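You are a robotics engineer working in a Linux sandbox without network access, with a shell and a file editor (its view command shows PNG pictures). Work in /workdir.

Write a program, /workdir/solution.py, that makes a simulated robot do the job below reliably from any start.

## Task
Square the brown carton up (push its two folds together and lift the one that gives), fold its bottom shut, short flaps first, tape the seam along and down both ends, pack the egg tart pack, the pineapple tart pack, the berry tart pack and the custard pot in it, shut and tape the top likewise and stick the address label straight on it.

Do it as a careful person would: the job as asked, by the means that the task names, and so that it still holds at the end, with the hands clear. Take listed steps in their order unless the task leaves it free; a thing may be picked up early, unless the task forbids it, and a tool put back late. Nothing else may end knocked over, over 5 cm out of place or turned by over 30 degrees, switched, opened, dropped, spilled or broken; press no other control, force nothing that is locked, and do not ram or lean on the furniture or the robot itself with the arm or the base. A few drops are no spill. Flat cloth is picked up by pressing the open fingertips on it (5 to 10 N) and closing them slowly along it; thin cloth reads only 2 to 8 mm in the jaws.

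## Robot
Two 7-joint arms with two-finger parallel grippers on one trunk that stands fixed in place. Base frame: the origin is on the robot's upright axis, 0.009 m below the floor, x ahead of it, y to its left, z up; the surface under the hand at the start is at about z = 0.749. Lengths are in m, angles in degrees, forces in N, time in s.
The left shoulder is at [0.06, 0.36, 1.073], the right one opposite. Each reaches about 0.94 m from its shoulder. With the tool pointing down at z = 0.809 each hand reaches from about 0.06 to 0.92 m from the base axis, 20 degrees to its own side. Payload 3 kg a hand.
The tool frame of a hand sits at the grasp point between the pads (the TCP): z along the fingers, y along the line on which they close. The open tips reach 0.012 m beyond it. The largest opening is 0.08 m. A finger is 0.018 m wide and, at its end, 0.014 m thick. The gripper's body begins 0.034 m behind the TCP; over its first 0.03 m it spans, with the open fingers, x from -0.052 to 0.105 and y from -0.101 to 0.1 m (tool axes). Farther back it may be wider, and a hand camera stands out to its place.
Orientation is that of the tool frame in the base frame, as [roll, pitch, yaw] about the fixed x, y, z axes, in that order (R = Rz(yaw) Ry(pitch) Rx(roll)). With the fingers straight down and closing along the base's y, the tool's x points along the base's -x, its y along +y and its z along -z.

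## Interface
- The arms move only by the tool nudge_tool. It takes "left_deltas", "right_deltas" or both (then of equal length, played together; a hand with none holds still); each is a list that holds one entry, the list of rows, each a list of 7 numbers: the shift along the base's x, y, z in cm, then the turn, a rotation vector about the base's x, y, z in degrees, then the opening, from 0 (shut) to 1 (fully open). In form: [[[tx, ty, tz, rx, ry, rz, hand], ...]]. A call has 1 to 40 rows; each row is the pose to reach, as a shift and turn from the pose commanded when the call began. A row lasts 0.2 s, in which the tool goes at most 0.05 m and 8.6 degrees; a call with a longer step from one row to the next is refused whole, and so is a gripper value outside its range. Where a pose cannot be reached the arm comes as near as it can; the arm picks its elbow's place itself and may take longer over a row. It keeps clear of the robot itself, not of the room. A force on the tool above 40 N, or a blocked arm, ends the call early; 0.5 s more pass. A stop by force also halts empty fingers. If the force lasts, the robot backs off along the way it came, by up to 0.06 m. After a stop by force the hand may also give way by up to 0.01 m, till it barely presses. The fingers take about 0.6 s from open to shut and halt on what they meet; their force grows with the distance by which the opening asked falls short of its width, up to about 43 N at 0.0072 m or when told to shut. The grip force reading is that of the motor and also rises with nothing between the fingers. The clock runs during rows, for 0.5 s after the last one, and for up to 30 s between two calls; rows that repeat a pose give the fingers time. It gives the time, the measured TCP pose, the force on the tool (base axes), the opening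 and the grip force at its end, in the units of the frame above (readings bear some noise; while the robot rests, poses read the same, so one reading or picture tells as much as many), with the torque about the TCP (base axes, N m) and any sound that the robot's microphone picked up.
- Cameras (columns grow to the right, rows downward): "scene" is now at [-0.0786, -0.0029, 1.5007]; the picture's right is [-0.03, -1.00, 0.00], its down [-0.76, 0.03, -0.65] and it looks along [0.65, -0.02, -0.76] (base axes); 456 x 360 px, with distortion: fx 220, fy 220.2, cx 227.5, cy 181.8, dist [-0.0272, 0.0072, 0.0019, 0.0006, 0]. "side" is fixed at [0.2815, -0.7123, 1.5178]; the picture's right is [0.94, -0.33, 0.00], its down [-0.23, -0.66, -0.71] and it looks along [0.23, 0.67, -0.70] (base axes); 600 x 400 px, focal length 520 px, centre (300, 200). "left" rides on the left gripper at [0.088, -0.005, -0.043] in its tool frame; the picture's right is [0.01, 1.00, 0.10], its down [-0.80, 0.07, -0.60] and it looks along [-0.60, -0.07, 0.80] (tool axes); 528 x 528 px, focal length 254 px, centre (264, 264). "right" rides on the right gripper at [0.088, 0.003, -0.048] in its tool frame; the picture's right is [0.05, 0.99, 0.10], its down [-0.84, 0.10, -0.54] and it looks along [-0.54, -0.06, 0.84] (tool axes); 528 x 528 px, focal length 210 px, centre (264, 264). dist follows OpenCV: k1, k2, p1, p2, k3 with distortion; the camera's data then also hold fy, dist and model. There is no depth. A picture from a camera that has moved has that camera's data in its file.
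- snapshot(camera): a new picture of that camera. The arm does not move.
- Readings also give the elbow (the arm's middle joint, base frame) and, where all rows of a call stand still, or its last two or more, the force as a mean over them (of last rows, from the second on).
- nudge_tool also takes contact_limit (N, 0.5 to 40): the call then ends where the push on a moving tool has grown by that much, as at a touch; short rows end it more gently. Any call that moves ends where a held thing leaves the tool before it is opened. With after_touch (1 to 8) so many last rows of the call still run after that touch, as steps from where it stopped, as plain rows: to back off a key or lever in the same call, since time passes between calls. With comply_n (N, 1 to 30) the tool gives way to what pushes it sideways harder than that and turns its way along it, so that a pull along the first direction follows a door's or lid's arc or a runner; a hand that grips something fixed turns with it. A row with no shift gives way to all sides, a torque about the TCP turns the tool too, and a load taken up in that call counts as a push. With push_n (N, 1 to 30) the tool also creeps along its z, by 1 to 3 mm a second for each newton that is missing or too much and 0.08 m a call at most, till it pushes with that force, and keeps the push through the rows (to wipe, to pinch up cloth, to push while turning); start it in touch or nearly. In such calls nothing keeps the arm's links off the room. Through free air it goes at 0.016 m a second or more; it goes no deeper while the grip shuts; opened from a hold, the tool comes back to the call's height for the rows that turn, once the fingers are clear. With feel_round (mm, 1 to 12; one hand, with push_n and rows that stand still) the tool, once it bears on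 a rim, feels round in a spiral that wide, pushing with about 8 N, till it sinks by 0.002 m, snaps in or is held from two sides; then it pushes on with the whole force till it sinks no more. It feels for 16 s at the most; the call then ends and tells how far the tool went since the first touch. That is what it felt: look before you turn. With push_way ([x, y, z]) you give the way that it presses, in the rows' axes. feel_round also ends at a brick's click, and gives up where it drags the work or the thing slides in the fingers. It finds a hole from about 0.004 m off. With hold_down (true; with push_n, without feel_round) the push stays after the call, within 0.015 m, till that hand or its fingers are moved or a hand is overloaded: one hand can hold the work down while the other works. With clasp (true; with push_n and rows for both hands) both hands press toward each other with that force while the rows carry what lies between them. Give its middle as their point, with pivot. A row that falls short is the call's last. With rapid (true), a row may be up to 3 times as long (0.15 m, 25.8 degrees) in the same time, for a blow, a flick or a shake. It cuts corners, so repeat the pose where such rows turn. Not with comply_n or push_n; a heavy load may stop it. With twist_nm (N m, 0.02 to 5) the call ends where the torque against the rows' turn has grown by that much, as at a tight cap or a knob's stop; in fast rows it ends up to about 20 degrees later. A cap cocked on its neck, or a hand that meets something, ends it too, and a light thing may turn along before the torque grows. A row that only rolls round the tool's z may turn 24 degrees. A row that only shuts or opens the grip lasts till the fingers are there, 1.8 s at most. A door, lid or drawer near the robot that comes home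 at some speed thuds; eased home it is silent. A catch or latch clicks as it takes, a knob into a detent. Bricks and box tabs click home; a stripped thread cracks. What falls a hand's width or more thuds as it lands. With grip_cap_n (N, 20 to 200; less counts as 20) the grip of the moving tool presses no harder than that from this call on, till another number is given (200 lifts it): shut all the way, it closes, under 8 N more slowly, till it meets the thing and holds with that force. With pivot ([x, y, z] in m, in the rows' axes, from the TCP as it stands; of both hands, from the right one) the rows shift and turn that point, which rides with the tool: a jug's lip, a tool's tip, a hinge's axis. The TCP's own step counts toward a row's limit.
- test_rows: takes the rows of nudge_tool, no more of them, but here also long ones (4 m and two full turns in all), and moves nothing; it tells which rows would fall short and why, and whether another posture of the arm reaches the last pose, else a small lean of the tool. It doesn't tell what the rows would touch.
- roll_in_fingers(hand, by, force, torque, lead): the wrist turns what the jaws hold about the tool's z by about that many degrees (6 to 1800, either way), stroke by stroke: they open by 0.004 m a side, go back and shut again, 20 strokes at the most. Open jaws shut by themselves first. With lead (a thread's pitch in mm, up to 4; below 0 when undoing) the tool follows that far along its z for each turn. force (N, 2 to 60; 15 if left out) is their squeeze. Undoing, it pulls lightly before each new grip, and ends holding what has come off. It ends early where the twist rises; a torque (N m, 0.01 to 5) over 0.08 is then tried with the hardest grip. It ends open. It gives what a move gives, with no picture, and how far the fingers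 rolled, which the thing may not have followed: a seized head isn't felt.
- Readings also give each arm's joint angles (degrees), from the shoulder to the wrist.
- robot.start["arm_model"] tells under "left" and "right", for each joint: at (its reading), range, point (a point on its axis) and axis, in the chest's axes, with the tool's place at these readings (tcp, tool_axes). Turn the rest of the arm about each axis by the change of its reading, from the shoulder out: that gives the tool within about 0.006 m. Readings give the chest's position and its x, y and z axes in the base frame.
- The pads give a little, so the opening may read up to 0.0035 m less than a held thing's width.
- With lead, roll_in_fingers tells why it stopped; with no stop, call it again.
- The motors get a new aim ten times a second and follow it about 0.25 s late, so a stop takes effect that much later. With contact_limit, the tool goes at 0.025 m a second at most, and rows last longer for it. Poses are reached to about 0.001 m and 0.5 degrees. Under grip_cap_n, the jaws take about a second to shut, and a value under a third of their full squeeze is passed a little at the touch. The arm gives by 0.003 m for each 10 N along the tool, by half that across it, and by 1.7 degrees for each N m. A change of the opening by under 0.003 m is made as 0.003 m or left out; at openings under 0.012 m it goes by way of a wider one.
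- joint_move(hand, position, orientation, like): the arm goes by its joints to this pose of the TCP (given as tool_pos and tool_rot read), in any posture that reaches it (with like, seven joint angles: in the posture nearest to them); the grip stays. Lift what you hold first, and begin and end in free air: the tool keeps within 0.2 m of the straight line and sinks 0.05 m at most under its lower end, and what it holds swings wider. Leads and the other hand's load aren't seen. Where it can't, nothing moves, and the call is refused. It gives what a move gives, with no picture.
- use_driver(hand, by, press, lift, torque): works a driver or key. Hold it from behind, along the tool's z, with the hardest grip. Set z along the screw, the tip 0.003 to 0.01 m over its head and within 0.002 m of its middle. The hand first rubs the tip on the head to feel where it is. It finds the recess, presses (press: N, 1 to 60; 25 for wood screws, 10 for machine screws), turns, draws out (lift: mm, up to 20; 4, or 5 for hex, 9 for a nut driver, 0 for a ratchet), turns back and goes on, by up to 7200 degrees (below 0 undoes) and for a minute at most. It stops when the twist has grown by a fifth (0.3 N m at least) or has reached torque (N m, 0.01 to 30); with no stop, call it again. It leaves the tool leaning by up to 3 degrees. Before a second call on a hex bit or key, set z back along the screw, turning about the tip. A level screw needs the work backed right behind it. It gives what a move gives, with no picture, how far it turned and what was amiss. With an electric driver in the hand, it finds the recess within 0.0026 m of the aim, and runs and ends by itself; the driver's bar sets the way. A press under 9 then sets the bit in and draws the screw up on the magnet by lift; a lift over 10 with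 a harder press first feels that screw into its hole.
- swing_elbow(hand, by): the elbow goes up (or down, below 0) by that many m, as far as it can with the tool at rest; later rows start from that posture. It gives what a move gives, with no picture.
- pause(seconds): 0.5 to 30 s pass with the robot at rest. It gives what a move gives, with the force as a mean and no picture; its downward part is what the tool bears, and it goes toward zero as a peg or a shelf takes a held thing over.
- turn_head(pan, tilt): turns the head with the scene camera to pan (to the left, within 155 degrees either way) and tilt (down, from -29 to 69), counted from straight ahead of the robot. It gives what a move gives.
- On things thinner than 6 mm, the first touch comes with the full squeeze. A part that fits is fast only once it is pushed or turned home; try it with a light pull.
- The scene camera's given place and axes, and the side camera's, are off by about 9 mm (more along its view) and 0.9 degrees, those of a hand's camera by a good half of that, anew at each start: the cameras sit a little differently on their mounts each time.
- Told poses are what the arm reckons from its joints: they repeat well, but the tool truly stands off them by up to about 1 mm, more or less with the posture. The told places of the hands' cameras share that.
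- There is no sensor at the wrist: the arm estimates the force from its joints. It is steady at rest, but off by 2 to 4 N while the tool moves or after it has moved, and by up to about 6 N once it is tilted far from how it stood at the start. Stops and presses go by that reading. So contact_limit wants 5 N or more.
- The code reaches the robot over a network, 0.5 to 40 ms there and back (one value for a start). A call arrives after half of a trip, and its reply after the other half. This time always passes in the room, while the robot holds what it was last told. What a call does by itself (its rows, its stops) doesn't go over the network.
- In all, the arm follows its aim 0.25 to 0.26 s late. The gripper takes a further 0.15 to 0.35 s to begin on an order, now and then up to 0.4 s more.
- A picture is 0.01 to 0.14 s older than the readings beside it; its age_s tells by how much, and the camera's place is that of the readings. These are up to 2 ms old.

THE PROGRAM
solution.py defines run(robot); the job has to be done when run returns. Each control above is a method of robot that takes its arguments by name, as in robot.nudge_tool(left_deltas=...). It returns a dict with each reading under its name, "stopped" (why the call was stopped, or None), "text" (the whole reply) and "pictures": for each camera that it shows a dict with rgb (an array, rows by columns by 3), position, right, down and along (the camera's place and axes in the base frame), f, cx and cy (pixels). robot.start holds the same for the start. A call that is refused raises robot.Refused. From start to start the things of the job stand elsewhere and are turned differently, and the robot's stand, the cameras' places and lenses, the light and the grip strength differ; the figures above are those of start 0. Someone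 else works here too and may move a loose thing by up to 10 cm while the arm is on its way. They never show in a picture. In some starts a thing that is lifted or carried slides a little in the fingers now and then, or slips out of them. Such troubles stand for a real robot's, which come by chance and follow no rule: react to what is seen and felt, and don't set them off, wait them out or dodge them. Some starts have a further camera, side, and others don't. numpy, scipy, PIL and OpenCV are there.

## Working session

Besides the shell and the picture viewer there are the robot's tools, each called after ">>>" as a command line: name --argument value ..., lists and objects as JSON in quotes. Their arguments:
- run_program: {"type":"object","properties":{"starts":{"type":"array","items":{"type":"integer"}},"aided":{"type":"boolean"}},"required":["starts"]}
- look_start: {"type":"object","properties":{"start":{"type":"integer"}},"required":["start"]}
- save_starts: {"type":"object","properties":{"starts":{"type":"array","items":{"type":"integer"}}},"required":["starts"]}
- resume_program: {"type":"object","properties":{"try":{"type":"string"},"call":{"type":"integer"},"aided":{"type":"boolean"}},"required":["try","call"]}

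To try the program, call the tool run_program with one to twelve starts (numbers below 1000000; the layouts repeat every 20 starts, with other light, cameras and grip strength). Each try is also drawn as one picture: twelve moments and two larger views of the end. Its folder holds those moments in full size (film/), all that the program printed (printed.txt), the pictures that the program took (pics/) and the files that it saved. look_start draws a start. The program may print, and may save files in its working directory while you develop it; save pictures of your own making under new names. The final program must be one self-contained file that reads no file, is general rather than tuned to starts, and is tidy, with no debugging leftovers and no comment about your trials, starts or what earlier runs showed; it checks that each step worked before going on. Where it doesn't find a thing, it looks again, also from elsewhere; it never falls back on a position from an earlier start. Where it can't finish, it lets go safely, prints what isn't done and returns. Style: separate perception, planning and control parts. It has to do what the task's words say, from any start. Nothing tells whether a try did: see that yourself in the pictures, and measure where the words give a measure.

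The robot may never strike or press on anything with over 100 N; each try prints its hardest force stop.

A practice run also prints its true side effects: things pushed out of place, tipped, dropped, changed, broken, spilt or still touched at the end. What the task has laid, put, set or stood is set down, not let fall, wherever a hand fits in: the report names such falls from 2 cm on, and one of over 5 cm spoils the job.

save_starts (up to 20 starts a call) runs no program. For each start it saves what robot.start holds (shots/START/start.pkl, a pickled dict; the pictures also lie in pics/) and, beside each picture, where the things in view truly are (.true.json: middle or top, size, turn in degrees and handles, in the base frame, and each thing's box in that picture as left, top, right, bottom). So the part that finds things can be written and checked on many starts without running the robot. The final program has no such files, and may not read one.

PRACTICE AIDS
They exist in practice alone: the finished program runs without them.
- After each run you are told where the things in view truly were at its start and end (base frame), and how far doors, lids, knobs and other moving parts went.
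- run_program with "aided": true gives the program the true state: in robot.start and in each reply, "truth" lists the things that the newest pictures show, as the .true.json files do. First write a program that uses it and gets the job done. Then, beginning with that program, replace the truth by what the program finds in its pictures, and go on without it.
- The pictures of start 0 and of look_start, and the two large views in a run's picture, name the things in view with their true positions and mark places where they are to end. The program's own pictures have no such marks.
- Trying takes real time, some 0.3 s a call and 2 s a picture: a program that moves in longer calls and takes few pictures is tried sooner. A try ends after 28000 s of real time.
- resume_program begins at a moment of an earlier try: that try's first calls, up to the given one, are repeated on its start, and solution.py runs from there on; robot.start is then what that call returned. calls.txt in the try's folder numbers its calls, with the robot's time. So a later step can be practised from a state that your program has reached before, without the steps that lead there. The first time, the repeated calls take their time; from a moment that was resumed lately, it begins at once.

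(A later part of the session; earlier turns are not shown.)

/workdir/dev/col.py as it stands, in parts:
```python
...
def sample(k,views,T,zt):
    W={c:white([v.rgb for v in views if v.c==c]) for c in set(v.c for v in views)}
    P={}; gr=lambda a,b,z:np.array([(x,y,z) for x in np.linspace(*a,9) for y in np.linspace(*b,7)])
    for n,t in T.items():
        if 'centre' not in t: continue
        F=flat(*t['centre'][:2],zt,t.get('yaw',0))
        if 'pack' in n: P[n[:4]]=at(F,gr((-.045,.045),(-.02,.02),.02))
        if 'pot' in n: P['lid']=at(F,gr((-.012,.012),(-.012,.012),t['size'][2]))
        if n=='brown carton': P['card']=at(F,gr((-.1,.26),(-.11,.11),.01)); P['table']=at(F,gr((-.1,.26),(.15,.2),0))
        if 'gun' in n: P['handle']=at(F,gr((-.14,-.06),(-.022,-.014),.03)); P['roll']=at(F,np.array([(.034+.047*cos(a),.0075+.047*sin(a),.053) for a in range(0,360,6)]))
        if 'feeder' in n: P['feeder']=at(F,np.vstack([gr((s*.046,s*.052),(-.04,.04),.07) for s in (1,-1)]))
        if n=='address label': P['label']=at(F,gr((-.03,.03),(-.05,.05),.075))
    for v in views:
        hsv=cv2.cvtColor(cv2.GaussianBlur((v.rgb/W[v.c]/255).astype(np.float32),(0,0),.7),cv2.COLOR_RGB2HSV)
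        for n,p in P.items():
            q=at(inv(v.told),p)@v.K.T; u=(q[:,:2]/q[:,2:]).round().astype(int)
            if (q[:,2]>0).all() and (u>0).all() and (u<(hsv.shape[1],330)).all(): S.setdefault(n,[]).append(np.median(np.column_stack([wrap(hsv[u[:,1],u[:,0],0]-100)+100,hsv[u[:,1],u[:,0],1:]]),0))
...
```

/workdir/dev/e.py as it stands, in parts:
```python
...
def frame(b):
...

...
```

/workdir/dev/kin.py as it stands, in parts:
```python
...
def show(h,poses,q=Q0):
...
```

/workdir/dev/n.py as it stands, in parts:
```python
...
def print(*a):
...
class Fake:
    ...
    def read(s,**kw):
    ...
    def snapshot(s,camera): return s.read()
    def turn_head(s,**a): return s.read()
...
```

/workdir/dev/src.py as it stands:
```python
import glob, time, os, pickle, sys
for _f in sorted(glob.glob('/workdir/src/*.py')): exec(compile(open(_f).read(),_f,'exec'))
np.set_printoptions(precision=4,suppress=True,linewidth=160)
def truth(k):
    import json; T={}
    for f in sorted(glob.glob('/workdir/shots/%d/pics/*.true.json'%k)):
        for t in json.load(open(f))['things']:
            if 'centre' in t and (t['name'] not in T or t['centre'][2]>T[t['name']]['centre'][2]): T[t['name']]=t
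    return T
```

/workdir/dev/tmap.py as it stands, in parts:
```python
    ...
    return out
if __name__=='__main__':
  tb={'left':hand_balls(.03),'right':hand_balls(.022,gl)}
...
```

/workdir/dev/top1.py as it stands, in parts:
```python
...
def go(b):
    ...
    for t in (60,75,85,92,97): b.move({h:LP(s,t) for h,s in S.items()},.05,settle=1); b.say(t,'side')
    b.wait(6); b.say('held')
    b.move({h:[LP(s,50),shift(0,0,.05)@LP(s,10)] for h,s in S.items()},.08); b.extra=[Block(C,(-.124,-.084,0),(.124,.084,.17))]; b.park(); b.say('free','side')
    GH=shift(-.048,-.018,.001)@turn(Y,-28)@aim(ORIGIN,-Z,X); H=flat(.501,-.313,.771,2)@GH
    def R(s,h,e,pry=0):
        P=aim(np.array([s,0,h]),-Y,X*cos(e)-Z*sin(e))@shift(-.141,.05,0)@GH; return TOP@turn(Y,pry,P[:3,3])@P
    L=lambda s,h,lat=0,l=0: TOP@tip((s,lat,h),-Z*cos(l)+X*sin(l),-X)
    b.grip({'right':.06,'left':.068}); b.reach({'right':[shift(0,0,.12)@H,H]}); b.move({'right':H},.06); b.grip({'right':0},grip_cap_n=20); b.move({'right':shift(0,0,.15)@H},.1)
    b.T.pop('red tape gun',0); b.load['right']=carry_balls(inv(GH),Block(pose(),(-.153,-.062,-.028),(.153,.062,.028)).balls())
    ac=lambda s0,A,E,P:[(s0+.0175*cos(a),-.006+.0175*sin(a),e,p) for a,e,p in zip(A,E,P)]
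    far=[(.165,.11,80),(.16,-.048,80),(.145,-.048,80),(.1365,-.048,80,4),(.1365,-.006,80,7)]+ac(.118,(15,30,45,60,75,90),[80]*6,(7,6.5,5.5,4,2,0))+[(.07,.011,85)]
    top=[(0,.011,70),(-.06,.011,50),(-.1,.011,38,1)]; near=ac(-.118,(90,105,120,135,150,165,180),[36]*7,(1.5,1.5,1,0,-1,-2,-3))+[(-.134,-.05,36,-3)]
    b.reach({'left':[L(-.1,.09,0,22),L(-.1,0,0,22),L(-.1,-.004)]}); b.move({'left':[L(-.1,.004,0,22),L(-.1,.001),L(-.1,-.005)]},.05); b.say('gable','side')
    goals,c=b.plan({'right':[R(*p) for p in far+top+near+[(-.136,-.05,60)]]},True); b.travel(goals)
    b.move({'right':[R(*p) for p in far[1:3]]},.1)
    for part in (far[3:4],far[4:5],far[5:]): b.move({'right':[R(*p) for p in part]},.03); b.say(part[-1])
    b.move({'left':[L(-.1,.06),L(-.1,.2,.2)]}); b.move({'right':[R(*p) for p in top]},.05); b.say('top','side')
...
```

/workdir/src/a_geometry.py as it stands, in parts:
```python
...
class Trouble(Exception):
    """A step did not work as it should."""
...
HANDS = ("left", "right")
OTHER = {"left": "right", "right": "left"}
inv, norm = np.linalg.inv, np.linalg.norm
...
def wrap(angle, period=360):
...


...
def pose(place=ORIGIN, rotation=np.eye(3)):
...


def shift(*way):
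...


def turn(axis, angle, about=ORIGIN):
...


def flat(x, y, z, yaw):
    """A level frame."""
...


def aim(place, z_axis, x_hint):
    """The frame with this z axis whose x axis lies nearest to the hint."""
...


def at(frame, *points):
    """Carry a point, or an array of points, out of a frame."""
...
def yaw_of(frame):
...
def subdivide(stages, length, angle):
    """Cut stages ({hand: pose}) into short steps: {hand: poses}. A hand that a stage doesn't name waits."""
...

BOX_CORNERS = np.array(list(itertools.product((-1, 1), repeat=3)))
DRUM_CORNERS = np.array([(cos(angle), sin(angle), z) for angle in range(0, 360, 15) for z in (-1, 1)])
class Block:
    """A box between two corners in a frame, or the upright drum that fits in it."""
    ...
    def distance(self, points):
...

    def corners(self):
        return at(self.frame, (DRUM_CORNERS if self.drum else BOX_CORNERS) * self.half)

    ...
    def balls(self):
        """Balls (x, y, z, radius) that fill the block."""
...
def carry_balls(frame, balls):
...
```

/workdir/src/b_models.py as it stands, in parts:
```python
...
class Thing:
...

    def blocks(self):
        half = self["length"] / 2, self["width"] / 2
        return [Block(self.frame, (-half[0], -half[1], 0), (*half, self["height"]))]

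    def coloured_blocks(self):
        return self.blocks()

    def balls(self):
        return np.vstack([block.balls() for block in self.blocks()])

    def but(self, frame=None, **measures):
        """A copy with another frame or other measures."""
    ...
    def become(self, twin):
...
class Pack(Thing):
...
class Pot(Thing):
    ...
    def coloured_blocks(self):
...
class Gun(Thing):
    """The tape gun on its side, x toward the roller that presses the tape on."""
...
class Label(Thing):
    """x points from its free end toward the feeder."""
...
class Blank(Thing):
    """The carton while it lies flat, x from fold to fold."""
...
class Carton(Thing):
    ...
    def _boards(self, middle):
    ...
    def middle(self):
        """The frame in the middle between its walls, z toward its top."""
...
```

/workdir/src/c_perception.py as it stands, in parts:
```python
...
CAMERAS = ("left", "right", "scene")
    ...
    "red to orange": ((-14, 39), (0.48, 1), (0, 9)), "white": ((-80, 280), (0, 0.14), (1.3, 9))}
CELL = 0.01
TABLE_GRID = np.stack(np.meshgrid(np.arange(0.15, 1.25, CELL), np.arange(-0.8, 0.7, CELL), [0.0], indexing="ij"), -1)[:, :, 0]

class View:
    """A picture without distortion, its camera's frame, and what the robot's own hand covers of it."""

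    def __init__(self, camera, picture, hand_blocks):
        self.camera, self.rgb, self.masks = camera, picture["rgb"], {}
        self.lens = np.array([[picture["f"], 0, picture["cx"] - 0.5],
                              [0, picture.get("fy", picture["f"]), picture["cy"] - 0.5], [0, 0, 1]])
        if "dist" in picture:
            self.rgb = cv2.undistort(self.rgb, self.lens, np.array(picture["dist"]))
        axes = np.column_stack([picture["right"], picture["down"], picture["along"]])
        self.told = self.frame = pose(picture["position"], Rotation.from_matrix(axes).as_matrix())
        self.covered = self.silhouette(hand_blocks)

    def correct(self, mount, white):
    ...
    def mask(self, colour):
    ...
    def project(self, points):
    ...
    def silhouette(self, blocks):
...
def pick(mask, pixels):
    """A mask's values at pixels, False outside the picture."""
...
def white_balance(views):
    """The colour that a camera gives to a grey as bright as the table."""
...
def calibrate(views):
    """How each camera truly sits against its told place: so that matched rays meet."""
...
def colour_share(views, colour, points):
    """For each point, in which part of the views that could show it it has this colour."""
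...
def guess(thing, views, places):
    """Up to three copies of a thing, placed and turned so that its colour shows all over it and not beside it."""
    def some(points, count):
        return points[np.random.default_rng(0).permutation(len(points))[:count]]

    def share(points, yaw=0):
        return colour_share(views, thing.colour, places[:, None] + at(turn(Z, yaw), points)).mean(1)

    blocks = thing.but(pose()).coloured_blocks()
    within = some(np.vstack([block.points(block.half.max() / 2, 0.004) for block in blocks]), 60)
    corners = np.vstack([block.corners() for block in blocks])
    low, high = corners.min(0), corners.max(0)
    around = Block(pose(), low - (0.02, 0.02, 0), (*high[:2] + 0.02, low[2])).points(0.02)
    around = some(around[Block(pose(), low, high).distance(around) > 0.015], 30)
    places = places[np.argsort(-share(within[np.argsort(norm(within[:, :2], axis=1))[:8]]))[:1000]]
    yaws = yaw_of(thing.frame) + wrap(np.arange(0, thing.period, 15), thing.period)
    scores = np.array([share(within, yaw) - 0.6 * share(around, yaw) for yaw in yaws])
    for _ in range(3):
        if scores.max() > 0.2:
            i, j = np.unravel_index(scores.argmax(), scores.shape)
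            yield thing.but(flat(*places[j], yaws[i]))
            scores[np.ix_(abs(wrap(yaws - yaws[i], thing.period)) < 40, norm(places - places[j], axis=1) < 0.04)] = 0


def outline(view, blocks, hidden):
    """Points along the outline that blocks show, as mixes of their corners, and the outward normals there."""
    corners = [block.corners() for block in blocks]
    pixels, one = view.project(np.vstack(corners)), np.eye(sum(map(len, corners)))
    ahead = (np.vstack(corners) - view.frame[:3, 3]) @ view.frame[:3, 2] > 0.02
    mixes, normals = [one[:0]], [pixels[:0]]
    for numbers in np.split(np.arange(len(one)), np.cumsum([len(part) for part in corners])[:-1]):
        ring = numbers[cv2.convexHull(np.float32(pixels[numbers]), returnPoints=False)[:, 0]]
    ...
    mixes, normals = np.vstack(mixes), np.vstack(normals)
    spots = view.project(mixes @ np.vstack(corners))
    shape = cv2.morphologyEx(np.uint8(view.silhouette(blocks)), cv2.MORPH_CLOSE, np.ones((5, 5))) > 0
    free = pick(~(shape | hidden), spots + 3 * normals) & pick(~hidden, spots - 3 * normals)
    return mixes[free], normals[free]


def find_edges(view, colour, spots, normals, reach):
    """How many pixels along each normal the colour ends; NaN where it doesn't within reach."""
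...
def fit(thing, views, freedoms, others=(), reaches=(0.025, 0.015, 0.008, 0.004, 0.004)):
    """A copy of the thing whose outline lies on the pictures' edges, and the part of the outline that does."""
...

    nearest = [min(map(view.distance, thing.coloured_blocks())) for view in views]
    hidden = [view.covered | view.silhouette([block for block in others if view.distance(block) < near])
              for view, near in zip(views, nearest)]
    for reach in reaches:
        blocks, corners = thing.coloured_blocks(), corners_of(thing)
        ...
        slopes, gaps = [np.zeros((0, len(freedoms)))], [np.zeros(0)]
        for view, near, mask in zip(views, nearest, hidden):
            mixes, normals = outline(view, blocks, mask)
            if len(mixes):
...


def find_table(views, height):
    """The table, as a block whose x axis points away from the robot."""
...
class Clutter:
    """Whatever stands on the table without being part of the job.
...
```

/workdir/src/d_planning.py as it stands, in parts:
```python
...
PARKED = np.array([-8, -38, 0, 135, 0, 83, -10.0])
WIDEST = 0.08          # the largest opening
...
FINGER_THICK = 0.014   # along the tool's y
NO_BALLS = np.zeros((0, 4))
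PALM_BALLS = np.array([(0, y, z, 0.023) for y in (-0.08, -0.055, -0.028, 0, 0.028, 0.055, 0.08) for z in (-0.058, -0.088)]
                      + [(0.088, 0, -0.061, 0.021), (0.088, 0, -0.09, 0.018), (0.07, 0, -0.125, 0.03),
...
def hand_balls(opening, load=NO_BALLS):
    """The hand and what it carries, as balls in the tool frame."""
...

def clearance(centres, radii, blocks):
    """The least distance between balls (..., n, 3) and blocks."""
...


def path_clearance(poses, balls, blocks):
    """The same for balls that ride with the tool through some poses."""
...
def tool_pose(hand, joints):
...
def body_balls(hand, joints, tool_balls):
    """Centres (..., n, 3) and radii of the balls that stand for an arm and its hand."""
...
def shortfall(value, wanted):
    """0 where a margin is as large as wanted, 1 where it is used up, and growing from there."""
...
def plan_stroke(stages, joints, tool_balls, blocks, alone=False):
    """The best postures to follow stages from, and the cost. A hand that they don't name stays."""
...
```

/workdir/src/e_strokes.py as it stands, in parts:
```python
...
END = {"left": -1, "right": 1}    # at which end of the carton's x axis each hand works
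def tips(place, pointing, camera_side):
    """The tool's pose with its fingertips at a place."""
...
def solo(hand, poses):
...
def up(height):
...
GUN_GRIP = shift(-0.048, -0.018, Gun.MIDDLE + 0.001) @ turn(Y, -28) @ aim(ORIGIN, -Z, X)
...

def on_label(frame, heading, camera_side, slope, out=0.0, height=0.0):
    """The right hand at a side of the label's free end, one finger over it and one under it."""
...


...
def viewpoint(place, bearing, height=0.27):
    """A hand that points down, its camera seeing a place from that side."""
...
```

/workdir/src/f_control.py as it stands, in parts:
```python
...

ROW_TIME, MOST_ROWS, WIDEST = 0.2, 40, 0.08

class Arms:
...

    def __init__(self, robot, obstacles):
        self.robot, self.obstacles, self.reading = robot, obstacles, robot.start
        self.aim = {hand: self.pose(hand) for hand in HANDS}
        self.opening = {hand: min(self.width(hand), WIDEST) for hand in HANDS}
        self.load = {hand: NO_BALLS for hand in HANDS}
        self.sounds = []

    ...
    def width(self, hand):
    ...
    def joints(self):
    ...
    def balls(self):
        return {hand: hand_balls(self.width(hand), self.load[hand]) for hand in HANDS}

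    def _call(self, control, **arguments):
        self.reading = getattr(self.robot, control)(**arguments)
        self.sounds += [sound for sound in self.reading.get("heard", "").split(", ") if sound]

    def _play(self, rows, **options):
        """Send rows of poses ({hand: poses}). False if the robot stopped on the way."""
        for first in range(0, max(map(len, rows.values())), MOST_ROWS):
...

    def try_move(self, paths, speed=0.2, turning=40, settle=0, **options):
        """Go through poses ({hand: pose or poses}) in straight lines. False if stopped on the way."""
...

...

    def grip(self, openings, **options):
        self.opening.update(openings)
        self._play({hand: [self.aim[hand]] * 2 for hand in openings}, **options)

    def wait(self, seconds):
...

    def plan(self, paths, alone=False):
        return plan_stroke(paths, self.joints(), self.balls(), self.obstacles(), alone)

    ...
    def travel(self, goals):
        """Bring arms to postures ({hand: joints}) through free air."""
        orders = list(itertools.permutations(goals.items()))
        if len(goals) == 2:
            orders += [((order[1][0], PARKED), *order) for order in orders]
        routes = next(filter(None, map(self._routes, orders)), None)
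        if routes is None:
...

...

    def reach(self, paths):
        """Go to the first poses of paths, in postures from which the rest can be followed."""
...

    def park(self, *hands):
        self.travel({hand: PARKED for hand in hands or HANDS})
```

```bash
cd /workdir && python3 - <<'E'
p='/workdir/src/f_control.py'; s=open(p).read()
s=s.replace("ROW_TIME, MOST_ROWS, WIDEST = 0.2, 40, 0.08","ROW_TIME, MOST_ROWS = 0.2, 40")
s=s.replace('''    def __init__(self, robot, obstacles):
        self.robot, self.obstacles, self.reading = robot, obstacles, robot.start
''','''    def __init__(self, robot, world):
        self.robot, self.world, self.reading = robot, world, robot.start
''').replace('''        self.load = {hand: NO_BALLS for hand in HANDS}
''','')
s=s.replace("hand_balls(self.width(hand), self.load[hand])","hand_balls(self.width(hand), self.world.load(hand))")
s=s.replace("self.obstacles()","self.world.obstacles()")
s=s.replace('''.split(", ") if sound]
''','''.split(", ") if sound]
        for hand, (thing, grip) in self.world.held.items():
            thing.frame = self.pose(hand) @ inv(grip)
''')
a=s.index("    def try_move"); b=s.index("    def grip")
s=s[:a]+'''    def try_move(self, stages, speed=0.15, turning=35, settle=0, **options):
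        """Go through stages in straight lines. False if stopped on the way."""
        now = {hand: self.aim[hand] for stage in stages for hand in stage}
        rows = subdivide([now] + stages, speed * ROW_TIME, turning * ROW_TIME)
        return self._play({hand: poses[1:] + poses[-1:] * settle for hand, poses in rows.items()}, **options)

    def move(self, stages, speed=0.15, **options):
        if not self.try_move(stages, speed, **options):
            raise Trouble("a move was cut short (%s)" % (self.reading["stopped"] or "out of reach"))

    def touch(self, stage, limit=6):
        """Go slowly toward a stage. True if something was met before it."""
        return not self.try_move([stage], 0.025, contact_limit=limit)

    def withdraw(self, hand, length=0.06):
        return self.try_move([{hand: up(0.01) @ self.aim[hand] @ up(-length)}], 0.06)

'''+s[b:]
s=s.replace('''    def plan(self, paths, alone=False):
        return plan_stroke(paths,''','''    def plan(self, stages, alone=False):
        return plan_stroke(stages,''')
a=s.index("    def reach"); b=s.index("    def park")
s=s[:a]+'''    def reach(self, stages):
        """Go to each hand's first pose in the stages, in a posture from which the rest can be followed."""
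        goals, cost = self.plan(stages)
        idle = [hand for hand in HANDS if not any(hand in stage for stage in stages)]
        if idle and cost > self.plan(stages, alone=True)[1] + 0.15:
            self.park(*idle)
            goals, cost = self.plan(stages)
        if cost > 1:
            raise Trouble("the work is out of the arms' reach")
        self.travel(goals)

'''+s[b:]
s=s.replace('''        if len(goals) == 2:
            orders += [((order[1][0], PARKED), *order) for order in orders]
''','''        orders += [((OTHER[order[0][0]], PARKED), *order) for order in orders]
''')
open(p,'w').write(s)

p='/workdir/src/b_models.py'; s=open(p).read()
s=s.replace('''    def blocks(self):
        return self._boards(self.middle())
''','''    def blocks(self):
        return self._boards(self.middle())

    def flaps(self, end, axis):
        """The names of the short (x) or long (y) flaps at an end."""
        return end + "-" + axis, end + "+" + axis

    def bend(self, end, axis, angle):
        self.measures = {**self.measures, **dict.fromkeys(self.flaps(end, axis), angle)}
''')
s+='''class World:
    """What is known of the table and the things on it."""

    def __init__(self):
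        self.goods = [Pack("egg tart pack", "yellow"), Pack("pineapple tart pack", "lime"),
                      Pack("berry tart pack", "pink"), Pot()]
        self.carton, self.gun, self.label = Blank(), Gun(), Label()
        self.table, self.height = None, 0.745
        # Until the table has been seen, the arms keep well above it.
        self.fixed = [Block(pose(), (0.2, -1, 0), (1.3, 1, 0.84)), Block(pose(), (0.78, -1, 0), (1.3, 1, 1.02))]
        self.packed, self.held = [], {}    # held: {hand: (thing, the tool's pose in the thing's frame)}

    def loose(self):
        """The things on the table that a hand can set elsewhere."""
        away = self.packed + [thing for thing, _ in self.held.values()]
        return [thing for thing in self.goods + [self.gun] if thing not in away]

    def blocks(self, but_for=None):
        things = self.loose() + [self.carton] if self.table else []
        return [block for thing in things if thing is not but_for for block in thing.blocks()]

    def obstacles(self, but_for=None):
        return self.fixed + self.blocks(but_for)

    def load(self, hand):
        """What a hand holds, as balls in its tool frame."""
        if hand not in self.held:
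            return NO_BALLS
        thing, grip = self.held[hand]
        return thing.but(inv(grip)).balls()


'''
open(p,'w').write(s)

p='/workdir/src/d_planning.py'; s=open(p).read()
s=s.replace("NO_BALLS = np.zeros((0, 4))\n","")
open(p,'w').write(s)
p='/workdir/src/a_geometry.py'; s=open(p).read()
s=s.replace("BOX_CORNERS =","NO_BALLS = np.zeros((0, 4))\nBOX_CORNERS =",1)
open(p,'w').write(s)

p='/workdir/src/c_perception.py'; s=open(p).read()
s=s.replace('''what the robot's own hand covers of it."""

    def __init__(self, camera, picture, hand_blocks):''','''what the robot itself (blocks and balls) covers of it."""

    def __init__(self, camera, picture, blocks, balls):''')
s=s.replace('''        self.covered = self.silhouette(hand_blocks)
''','''        covered = np.uint8(self.silhouette(blocks))
        for *centre, radius in balls:
            way = centre - self.frame[:3, 3]
            depth = way @ self.frame[:3, 2]
            if depth > max(radius, 0.4 * norm(way)):
                size = 1.15 * radius * self.lens[0, 0] * norm(way) / depth ** 2
                cv2.circle(covered, self.project(np.array(centre)).astype(int).tolist(), int(size) + 3, 1, -1)
        self.covered = covered > 0
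''')
open(p,'w').write(s)
E
tail -c 300 src/b_models.py | head -3; grep -n "class World" -B4 src/b_models.py
```

```text
, but_for=None):
        return self.fixed + self.blocks(but_for)

156-        rise = (self.WALL + self.BOARD) / 2 if self["tip"] % 180 == 0 else self.HALF[1]
157-        return pose(self.middle()[:3, 3] + rise * Z, self.frame[:3, :3])
158-
159-
160:class World:
```

```bash
cd /workdir && python3 - <<'E'
p='/workdir/src/a_geometry.py'; s=open(p).read()
s=s.replace('''    def corners(self):''','''    def hides(self, eye, points):
        """Which points lie behind this block, seen from the eye."""
        start, ways = at(inv(self.frame), eye), (points - eye) @ self.frame[:3, :3] + 1e-12
        crossings = np.sort([(side * (self.half + 0.002) - start) / ways for side in (-1, 1)], axis=0)
        enter, leave = crossings[0].max(1), crossings[1].min(1)
        return (0 < leave) & (enter < np.minimum(leave, 1 - 0.012 / norm(ways, axis=1)))

    def corners(self):''')
open(p,'w').write(s)

p='/workdir/src/c_perception.py'; s=open(p).read()
s=s.replace("def outline(view, blocks, hidden):","def outline(view, blocks, others):")
s=s.replace('''    spots = view.project(mixes @ np.vstack(corners))
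    shape =''','''    points = mixes @ np.vstack(corners)
    spots = view.project(points)
    shape =''')
s=s.replace('''    free = pick(~(shape | hidden), spots + 3 * normals) & pick(~hidden, spots - 3 * normals)
''','''    free = pick(~(shape | view.covered), spots + 3 * normals) & pick(~view.covered, spots - 3 * normals)
    for block in others:
        free &= ~block.hides(view.frame[:3, 3], points)
''')
s=s.replace('''    hidden = [view.covered | view.silhouette([block for block in others if view.distance(block) < near])
              for view, near in zip(views, nearest)]
''','')
s=s.replace('''        for view, near, mask in zip(views, nearest, hidden):
            mixes, normals = outline(view, blocks, mask)''','''        for view, near in zip(views, nearest):
            mixes, normals = outline(view, blocks, others)''')
s=s.replace('CELL = 0.01\n','PLACE = ("x", "y", "yaw")\nGOOD_FIT = 0.55\nCELL = 0.01\n')
s+='''def recognise(world, thing, views, freedoms=PLACE, anywhere=False):
    """Update a thing from pictures, seeking it where it was or anywhere on the table. True if it is found."""
    starts = [thing]
    if anywhere:
        level = world.height + (thing.FEEDER_HEIGHT if thing is world.label else 0)
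        starts = guess(thing, views, TABLE_GRID[world.table.distance(TABLE_GRID + 0.5 * Z) < 0.03] + level * Z)
    others = world.blocks(thing) + [block for other in world.packed if other is not thing for block in other.blocks()]
    twin, score = max((fit(start, views, freedoms, others) for start in starts), key=lambda found: found[1], default=(None, 0))
    if score > GOOD_FIT:
        thing.become(twin)
    return score > GOOD_FIT


def take_stock(world, views):
    """Fill in the world from pictures of the whole table. Gives the names of the things that they don't show."""
    world.table = find_table(views, world.height)
    known_size = [world.gun, world.label, world.carton]
    missing = [thing.name for thing in known_size if not recognise(world, thing, views, PLACE + ("z",), anywhere=True)]
    if missing:
        return missing
    levels = np.array([thing.frame[2, 3] for thing in known_size]) - (0, Label.FEEDER_HEIGHT, 0)
    world.height = np.median(levels)
    for thing in world.goods:
        if not recognise(world, thing, views, PLACE + tuple(thing.measures), anywhere=True):
            missing.append(thing.name)
    if missing:
        return missing
    for thing, level in zip(known_size, levels):
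        thing.frame = shift(0, 0, world.height - level) @ thing.frame
        recognise(world, thing, views)
    table = world.table = find_table(views, world.height)
    feeder = world.label.feeder()
    side_table = Block(table.frame, table.half * (-1, 1, -1) + 0.02 * Y, table.half + (0, 0.6, 0.06))
    world.fixed = [table, side_table, feeder, Clutter(views, table, world.blocks() + world.label.blocks() + [feeder])]
    return []


'''
open(p,'w').write(s)
p='/workdir/src/d_planning.py'; s=open(p).read()
s=s.replace('''def clearance(centres''','''def hand_blocks(tool, opening):
    """The hand as its own camera sees it."""
    fingers = [Block(tool, (-0.013, s * (opening / 2 - 0.004), back), (0.013, s * (opening / 2 + thick), front))
               for s in (-1, 1) for thick, back, front in ((0.02, -0.02, 0.016), (0.034, -0.04, -0.012))]
    return fingers + [Block(tool, (-0.025, -0.1, -0.06), (0.025, 0.1, -0.032))]


def clearance(centres''',1)
open(p,'w').write(s)
E
cat > dev/ptest.py <<'E'
from src import *
import src
def balls_for(c,q):
    out=[]
    for h in HANDS:
        C,R=body_balls(h,q[h],hand_balls(.08)); B=np.column_stack([C,R]); out.append(B[:9] if h==c else B)
    return np.vstack(out)
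def load(k):
    D,T=pickle.load(open('/workdir/runs/059_start%d/survey.pkl'%k,'rb'))
    views=[View(c,p,hand_blocks(tool_pose(c,q[c]),.08) if c in HANDS else [],balls_for(c,q)) for c,p,q in D]; M=calibrate(views)
    for c in CAMERAS:
        W=white_balance([v for v in views if v.camera==c])
        for v in views:
            if v.camera==c: v.correct(M[c],W)
    return views,T
def draw(v,things,others=(),sc=2):
    im=cv2.resize((v.smooth*90).clip(0,255).astype(np.uint8)[...,::-1],None,fx=sc,fy=sc)
    for t in things:
        B=t.coloured_blocks(); m,n=outline(v,B,others)
        if not len(m): continue
        P=v.project(m@np.vstack([b.corners() for b in B])); g=find_edges(v,t.colour,P,n,3)
        for p,e in zip(P,g): cv2.circle(im,tuple(((p+.5)*sc).astype(int).tolist()),1,(0,255,0) if abs(e)<2 else (0,0,255),-1)
    im[cv2.resize(np.uint8(v.covered),None,fx=sc,fy=sc)>0]//=2
    return im
def errors(W,T):
    out=''
    for f in W.goods+[W.gun,W.label,W.carton]:
        off=.08*isinstance(f,Blank); t=T.get('brown carton' if off else f.name.replace('tape','red tape'))
        if t: e=1000*at(inv(flat(*t['centre'][:2],0,t['yaw'])@shift(off,0,0)),f.frame[:3,3]); out+=' %s %.0f,%.0f,%.1f'%(f.name[:3],*e[:2],wrap(yaw_of(f.frame)-t['yaw']-90*(f is W.label),f.period)*(f.period>20))
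    return out
def topmap(W,extra=(),sc=330):
    im=np.full((int(1.05*sc),int(1.2*sc),3),255,np.uint8); px=lambda p:np.stack([(.5-p[...,1])*sc,(1.2-p[...,0])*sc],-1).astype(np.int32)
    fill=lambda b,c: cv2.fillConvexPoly(im,cv2.convexHull(px(b.corners())),c)
    fill(W.table,(200,235,200)); fill(W.fixed[1],(215,215,215)); fill(W.fixed[2],(90,90,90)); H=(W.fixed[3].field<0).sum(2)
    for i,j in zip(*np.nonzero(H[:-1])): cv2.circle(im,px(TABLE_GRID[i,j]).tolist(),2,(255,int(220-7*H[i,j]),int(220-7*H[i,j])),-1)
    for t in [W.carton]+W.loose()+[W.label]:
        for b in t.blocks(): fill(b,dict(yellow=(0,220,220),lime=(0,200,0),pink=(200,100,255),blue=(255,100,0),brown=(90,140,190),white=(255,255,255)).get(t.colour,(0,0,220)))
    for b in extra: cv2.polylines(im,[cv2.convexHull(px(b.corners()))],True,(0,0,0),1)
    return im
if __name__=='__main__':
  maps=[]; f0=src.fit; S=[]
  def f(*a,**k): r=f0(*a,**k); S.append((r[0].name,r[1])); return r
  src.fit=f
  for k in map(int,sys.argv[1:]):
    t0=time.time(); views,T=load(k); W=World(); S.clear(); m=take_stock(W,views)
    print(k,m,'%.1fs z %.1f'%(time.time()-t0,1000*(W.height-T['brown carton']['centre'][2]+.002)),errors(W,T),'|',*['%.2f'%max(s for m,s in S if m==n) for n in dict(S)])
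    maps.append(topmap(W,[Block(flat(.548,-.078,0,-64),(-.124,-.084,0),(.124,.084,0))]))
  cv2.imwrite('/workdir/v/b.png',np.vstack([np.hstack(maps[i:i+3]) for i in range(0,len(maps),3)]))
E
cd dev; export OMP_NUM_THREADS=1 OPENBLAS_NUM_THREADS=1; python3 ptest.py 0 3 6 12 16 19
```

```text
0 [] 6.1s z 0.7  egg 1,-0,-0.2 pin -0,0,0.6 ber 1,-1,0.0 cus 0,-1,0.0 tap -0,0,0.1 add 0,1,0.1 fla -0,-1,-0.7 | 0.79 0.98 0.84 0.90 0.95 0.81 0.97
3 ['address label'] 3.6s z 7.0  egg 299,-542,-78.0 pin 353,-430,-73.0 ber -13,-420,74.0 cus 669,206,0.0 tap -1,-1,-0.6 add -137,-885,17.0 fla 2,-1,-0.1 | 0.83 0.18 0.89Traceback (most recent call last):
  File "/workdir/dev/ptest.py", line 47, in <module>
    maps.append(topmap(W,[Block(flat(.548,-.078,0,-64),(-.124,-.084,0),(.124,.084,0))]))
                ~~~~~~^^^^^^^^^^^^^^^^^^^^^^^^^^^^^^^^^^^^^^^^^^^^^^^^^^^^^^^^^^^^^^^^^
  File "/workdir/dev/ptest.py", line 34, in topmap
    fill(W.table,(200,235,200)); fill(W.fixed[1],(215,215,215)); fill(W.fixed[2],(90,90,90)); H=(W.fixed[3].field<0).sum(2)
                                                                      ~~~~~~~^^^
IndexError: list index out of range
```

View /workdir/v/b.png

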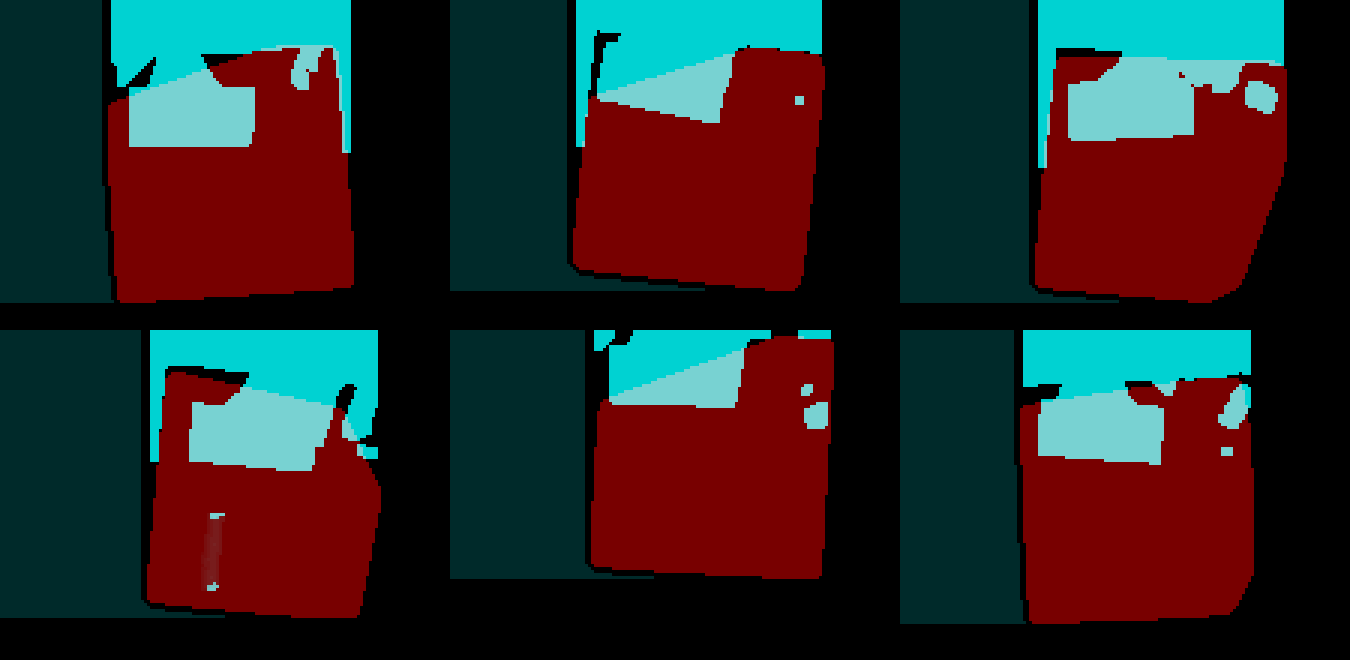

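```bash
cd /workdir; cd dev; cat > /tmp/a.py <<'E'
import sys; sys.path.insert(0,'/workdir/dev')
from ptest import *
views,T=load(3); W=World(); W.table=find_table(views,.745); P=TABLE_GRID[W.table.distance(TABLE_GRID+.5*Z)<.03]+.82*Z
print([g.frame[:2,3] for g in guess(W.label,views,P)],T['address label']['centre'])
sh=colour_share(views,'white',P); c=np.array(T['address label']['centre']); print(colour_share(views,'white',c[None]),np.sort(sh)[-1000])
E
export OMP_NUM_THREADS=1 OPENBLAS_NUM_THREADS=1; python3 /tmp/a.py
```

```text
[array([ 0.93, -0.18]), array([ 0.91, -0.15]), array([0.95, 0.14])] [0.806, -0.39, 0.814]
[0.8571] 0.8571428571428571
```

```bash
cd /workdir && python3 - <<'E'
p='/workdir/src/c_perception.py'; s=open(p).read()
s=s.replace('''    places = places[np.argsort(-share(within[np.argsort(norm(within[:, :2], axis=1))[:8]]))[:1000]]
''','''    middle = within[np.argsort(norm(within[:, :2], axis=1))[:8]]
    places = places[np.argsort(0.6 * share(around[:8]) - share(middle))[:1000]]
''')
open(p,'w').write(s)
E
cd dev; export OMP_NUM_THREADS=1 OPENBLAS_NUM_THREADS=1; python3 ptest.py 0 3 6 12 16 19
```

```text
0 [] 6.1s z 0.7  egg 1,-0,-0.2 pin -0,0,0.6 ber 1,-1,0.0 cus 0,-1,0.0 tap -0,0,0.1 add 0,1,0.1 fla -0,-1,-0.7 | 0.79 0.98 0.84 0.90 0.95 0.81 0.97
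3 [] 5.8s z 0.1  egg -0,-1,-0.4 pin -0,-1,0.5 ber -1,-1,0.3 cus -0,-1,-0.0 tap -1,-1,-0.6 add 1,0,-0.0 fla 2,-1,-0.1 | 0.83 0.96 0.89 0.81 0.84 0.91 0.96
6 [] 6.1s z 0.9  egg -1,0,-0.0 pin -1,-1,0.3 ber 1,3,-0.2 cus 0,1,-0.0 tap -0,0,-0.7 add 0,-1,-0.4 fla 1,1,0.7 | 0.78 0.93 0.80 0.99 0.88 0.82 0.98
12 ['address label'] 3.8s z 13.0  egg 12,-436,77.0 pin 359,445,38.0 ber -650,-271,32.0 cus -599,-347,-0.0 tap 0,3,-0.9 add -410,-777,5.0 fla -2,0,-0.2 | 0.78 0.22 0.85Traceback (most recent call last):
  File "/workdir/dev/ptest.py", line 47, in <module>
    maps.append(topmap(W,[Block(flat(.548,-.078,0,-64),(-.124,-.084,0),(.124,.084,0))]))
                ~~~~~~^^^^^^^^^^^^^^^^^^^^^^^^^^^^^^^^^^^^^^^^^^^^^^^^^^^^^^^^^^^^^^^^^
  File "/workdir/dev/ptest.py", line 34, in topmap
    fill(W.table,(200,235,200)); fill(W.fixed[1],(215,215,215)); fill(W.fixed[2],(90,90,90)); H=(W.fixed[3].field<0).sum(2)
                                                                      ~~~~~~~^^^
IndexError: list index out of range
```

```bash
cd /workdir/dev; cat > /tmp/a.py <<'E'
import sys; sys.path.insert(0,'/workdir/dev')
from ptest import *
views,T=load(12); W=World(); W.table=find_table(views,.745); P=TABLE_GRID[W.table.distance(TABLE_GRID+.5*Z)<.03]+.82*Z
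print([g.frame[:2,3] for g in guess(W.label,views,P)],T['address label']['centre'],W.table.corners()[::2,:2])
c=np.array(T['address label']['centre']); print([(int(pick(~v.covered,v.project(c))),int(pick(v.mask('white'),v.project(c)))) for v in views])
l=Label().but(flat(*c,T['address label']['yaw']+90))
cv2.imwrite('/workdir/v/a.png',cv2.resize(np.hstack([draw(v,[l],sc=1) for v in views[6:]]),None,fx=.6,fy=.6,interpolation=cv2.INTER_AREA))
E
export OMP_NUM_THREADS=1 OPENBLAS_NUM_THREADS=1; python3 /tmp/a.py
```

```text
[array([ 0.84, -0.29]), array([0.8 , 0.02]), array([ 0.83, -0.31])] [0.738, -0.476, 0.808] [[ 0.274  -0.5258]
 [ 0.3405  0.2054]
 [ 1.0269 -0.5943]
 [ 1.0934  0.137 ]]
[(1, 1), (0, 0), (0, 0), (1, 1), (0, 0), (0, 0), (0, 0), (1, 1), (0, 0), (1, 1), (0, 0)]
```

View /workdir/v/a.png

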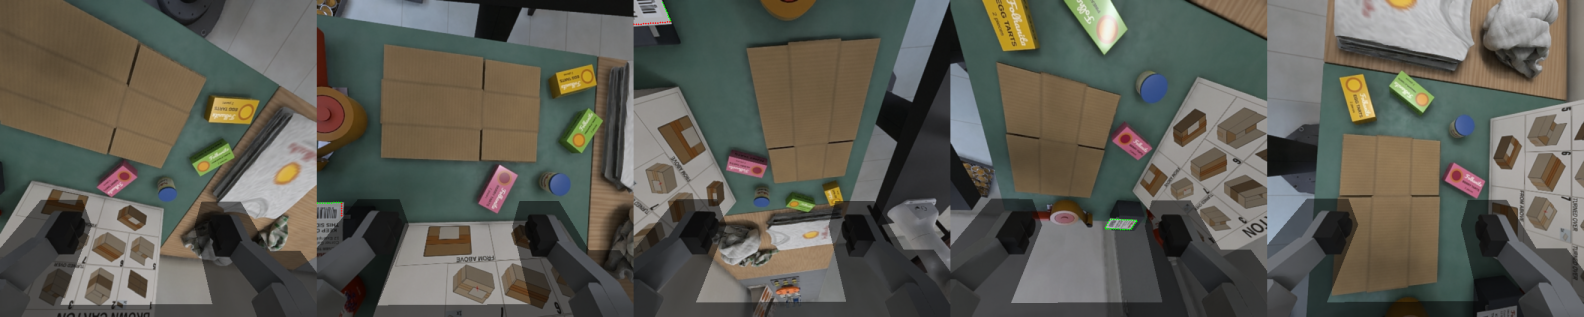

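```bash
cd /workdir && python3 - <<'E'
p='/workdir/src/e_strokes.py'; s=open(p).read()
b=s.index("def on_label")
s=s[:b]+'''def grips(thing):
    """Poses of the tool in a thing's frame to take it by, the handiest first."""
    if isinstance(thing, Gun):
        return [GUN_GRIP]
    return [turn(Z, yaw) @ tips((off, 0, thing["height"] - 0.016), -Z * cos(lean) + X * sin(lean), X)
            for off in (0, 0.01, -0.01) for lean in (11, 0, -6) for yaw in range(0, 360, max(thing.period, 45))]


def opening_for(thing):
    return 0.05 if isinstance(thing, Gun) else min(thing["width"] + 0.012, WIDEST)


def setting_down(hand, tool):
    """Down to a pose and up again."""
    over, near = up(0.09) @ tool, up(0.025) @ tool
    return {"near": solo(hand, [over, near]), "down": solo(hand, [tool]), "leave": solo(hand, [over])}


def packing(carton, hand, thing, grip, end, floor, camera_side):
    """Lower a thing onto a floor in the carton; at an end (-1 or 1), push it there, where the hand doesn't fit."""
    def inside(s, height, tilt):
        return (carton.frame @ shift(s, -0.003 * camera_side, height) @ turn(Y, -tilt)
                @ tips(ORIGIN, -Z * cos(11) + camera_side * Y * sin(11), camera_side * Y))

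    s, tilt = 0.029 * end, 12 * end or 4 * (floor < 0.02)
    lowest = thing.but(inside(s, 0, tilt) @ inv(grip)).blocks()[0].corners()[:, 2].min()
    height = carton.frame[2, 3] + floor + 0.001 - lowest
    stroke = {"near": [inside(s, 0.24, tilt), inside(s, height + 0.02, tilt)], "down": [inside(s, height, tilt)],
              "clear": [inside(0.7 * s, height + 0.03, tilt)]}
    if end:
        low = max(0.022, thing["height"] - 0.022)
        stroke["behind"] = [inside(-0.018 * end, level, -6 * end) for level in (height + 0.03, low)]
        stroke["push"] = [inside(0.008 * end, low - 0.004, 8 * end)]
    stroke["leave"] = [inside(0, 0.13, 0), inside(0, 0.24, 0)]
    return {section: solo(hand, poses) for section, poses in stroke.items()}


'''+s[b:]
s+='''def survey_poses(hand, twist):
    """Poses from which a hand's camera sees the table from all sides."""
    mirror = np.array([1, -END[hand], 1])
    return [tips(mirror * place, mirror * pointing, at(turn(Z, twist), mirror * side)) for place, pointing, side in (
        ((0.57, 0.31, 1.05), -Z, (-0.15, 1, 0)), ((0.6, 0.38, 1.06), -Z, -X), ((0.65, 0.22, 1.03), (-0.52, 0, -0.85), -X),
        ((0.48, 0.1, 1.04), -Z, (-1, 0.3, 0)), ((0.58, 0.12, 1.06), -Z, (-0.4, -1, 0)), ((0.51, 0.09, 1.05), (0, -0.56, -0.83), -Y))]


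WRIST_BALLS = np.array([(0, 0, -back, 0.05) for back in (0.142, 0.192, 0.242)])


def swept(stages, opening, cartons=()):
    """The space that the hands pass through and that these cartons take, as balls, up to the loose things' height."""
    balls = hand_balls(opening, WRIST_BALLS)
    space = np.vstack([carry_balls(frame, balls) for poses in subdivide(stages, 0.015, 8).values() for frame in poses]
                      + [carton.balls() for carton in cartons])
    return space[space[:, 2] - space[:, 3] < 0.85]


def room_in(space, blocks):
    return clearance(space[:, :3], space[:, 3], blocks) if len(space) else math.inf


def free_places(world, thing, needed, wanted):
    """Frames for a thing on the bare table, outside the space that is needed; best outside the wanted one, and near."""
    cells = TABLE_GRID[::2, ::2].reshape(-1, 3) + world.height * Z
    cells = cells[(cells[:, 0] > 0.3) & (cells[:, 0] < 0.82) & (world.table.distance(cells - 0.3 * Z) < -0.02)]
    is_gun, rated = thing is world.gun, []
    needed, wanted = (BallField(space, world.height) for space in (needed, wanted))
    for yaw in range(-45, 46, 15) if is_gun else yaw_of(thing.frame) + wrap(np.arange(0, thing.period, 30), thing.period):
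        balls = thing.but(turn(Z, yaw)).balls()
        centres, radii = cells[:, None] + balls[:, :3], balls[:, 3]
        on_table = world.table.distance(centres[:, balls[:, 2] - radii < 0.01] - 0.3 * Z).max(1) < -0.02
        room = clearance(centres, radii, world.obstacles(thing)[1:])
        costs = (norm(cells - thing.frame[:3, 3], axis=1) + abs(wrap(yaw - yaw_of(thing.frame))) / 900
                 + 0.5 * shortfall(room, 0.05) + 0.5 * (clearance(centres, radii, [wanted]) < 0.015))
        free = on_table & (room > 0.02) & (clearance(centres, radii, [needed]) > 0.018)
        rated += [(cost, *cell, yaw) for cost, cell in zip(costs[free], cells[free])]
    return [flat(*place) for _, *place in sorted(rated)]


class BallField:
    """The distance from the ground under many balls, as far as they come near the table."""

    def __init__(self, balls, height):
        free = np.ones(TABLE_GRID.shape[:2], bool)
        for x, y, _, radius in balls[balls[:, 2] - balls[:, 3] < height + 0.07]:
            free &= np.hypot(TABLE_GRID[..., 0] - x, TABLE_GRID[..., 1] - y) > radius
        self.field = ndimage.distance_transform_edt(free) * CELL if not free.all() else free * 1.0

    def distance(self, points):
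        cells = np.moveaxis(points - TABLE_GRID[0, 0], -1, 0)[:2] / CELL
        return ndimage.map_coordinates(self.field, cells, order=1, mode="nearest")


'''
open(p,'w').write(s)
p='/workdir/src/f_control.py'; s=open(p).read()
s=s.rstrip()+'''


class Eyes:
    """Takes the cameras where they see the things, and keeps the world up to date."""

    def __init__(self, arms, world):
        self.arms, self.world, self.corrections = arms, world, {}

    def views(self, cameras):
        arms, views = self.arms, []
        arms.wait(0.5)
        bodies = {hand: np.column_stack(body_balls(hand, arms.joints()[hand], hand_balls(arms.width(hand)))) for hand in HANDS}
        for camera in cameras:
            blocks = hand_blocks(arms.pose(camera), arms.width(camera)) if camera in HANDS else []
            balls = np.vstack([body[:9] if hand == camera else body for hand, body in bodies.items()])
            views.append(View(camera, arms.robot.snapshot(camera=camera)["pictures"][camera], blocks, balls))
            if self.corrections:
                views[-1].correct(*self.corrections[camera])
        return views

    def survey(self):
        """See the whole table, learn how the cameras sit, and find all things."""
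        self.arms.park()
        self.arms.robot.turn_head(pan=-3, tilt=50)
        for twist in (0, 25, -25):
            views = self.views(["scene"])
            for hand in HANDS:
                for frame in survey_poses(hand, twist):
                    self.arms.reach([{hand: frame}])
                    views += self.views([hand])
                self.arms.park(hand)
            for camera, mount in calibrate(views).items():
                self.corrections[camera] = mount, white_balance([view for view in views if view.camera == camera])
            for view in views:
                view.correct(*self.corrections[view.camera])
            missing = take_stock(self.world, views)
            if not missing:
                return
        raise Trouble("not to be seen: " + ", ".join(missing))

    def look_at(self, place, twist=0, height=0.27):
        """Pictures of a place from the head and from the empty hands."""
        stage = {}
        for hand in HANDS:
            if hand not in self.world.held:
                for bearing in (117 + twist, 150, 180, 210):
                    frame = viewpoint(place, -END[hand] * bearing, height)
                    if (path_clearance([frame], hand_balls(WIDEST), self.world.obstacles()) > 0.04
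                            and self.arms.plan([{**stage, hand: frame}], alone=not stage)[1] < 0.6):
                        stage[hand] = frame
                        break
        if stage:
            self.arms.reach([stage])
            self.arms.grip(dict.fromkeys(stage, WIDEST))
        return self.views([*stage, "scene"])

    def locate(self, thing, freedoms=PLACE):
        """Measure where a thing is; if it has gone from its place, seek it from other sides and further off."""
        for twist, height in ((0, 0.27), (35, 0.33), (-25, 0.36)):
            top = max(block.corners()[:, 2].max() for block in thing.blocks())
            views = self.look_at(np.append(thing.frame[:2, 3], (self.world.height + top) / 2), twist, height)
            if recognise(self.world, thing, views, freedoms) or recognise(self.world, thing, views, freedoms, anywhere=True):
                return views
        raise Trouble("the %s is not to be seen" % thing.name)

    def still_there(self, thing, cameras):
        """Whether the cameras, as they stand, see a thing in its known place."""
        twin, score = fit(thing, self.views(cameras), PLACE, self.world.hiding(thing), (0.012, 0.008, 0.004))
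        return score > GOOD_FIT and abs(twin.balls() - thing.balls()).max() < 0.005
'''+'\n\n'
s=s.replace('''        self.opening.update(openings)
        self._play(''','''        if not options and all(self.opening[hand] == opening for hand, opening in openings.items()):
            return
        self.opening.update(openings)
        self._play(''')
open(p,'w').write(s)
p='/workdir/src/c_perception.py'; s=open(p).read()
s=s.replace('''    others = world.blocks(thing) + [block for other in world.packed if other is not thing for block in other.blocks()]
    twin, score = max((fit(start, views, freedoms, others) for start in starts), key=lambda found: found[1], default=(None, 0))
''','''    fits = [fit(start, views, freedoms, world.hiding(thing)) for start in starts]
    twin, score = max(fits, key=lambda found: found[1], default=(None, 0))
''')
open(p,'w').write(s)
p='/workdir/src/b_models.py'; s=open(p).read()
s=s.replace('''    def load(self, hand):''','''    def hiding(self, thing):
        """The blocks that may stand between a camera and a thing."""
        return [block for other in self.goods + [self.gun, self.carton] if other is not thing for block in other.blocks()]

    def load(self, hand):''')
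open(p,'w').write(s)
E
cd dev; python3 -c "import src"
```

```text
(no output)
```

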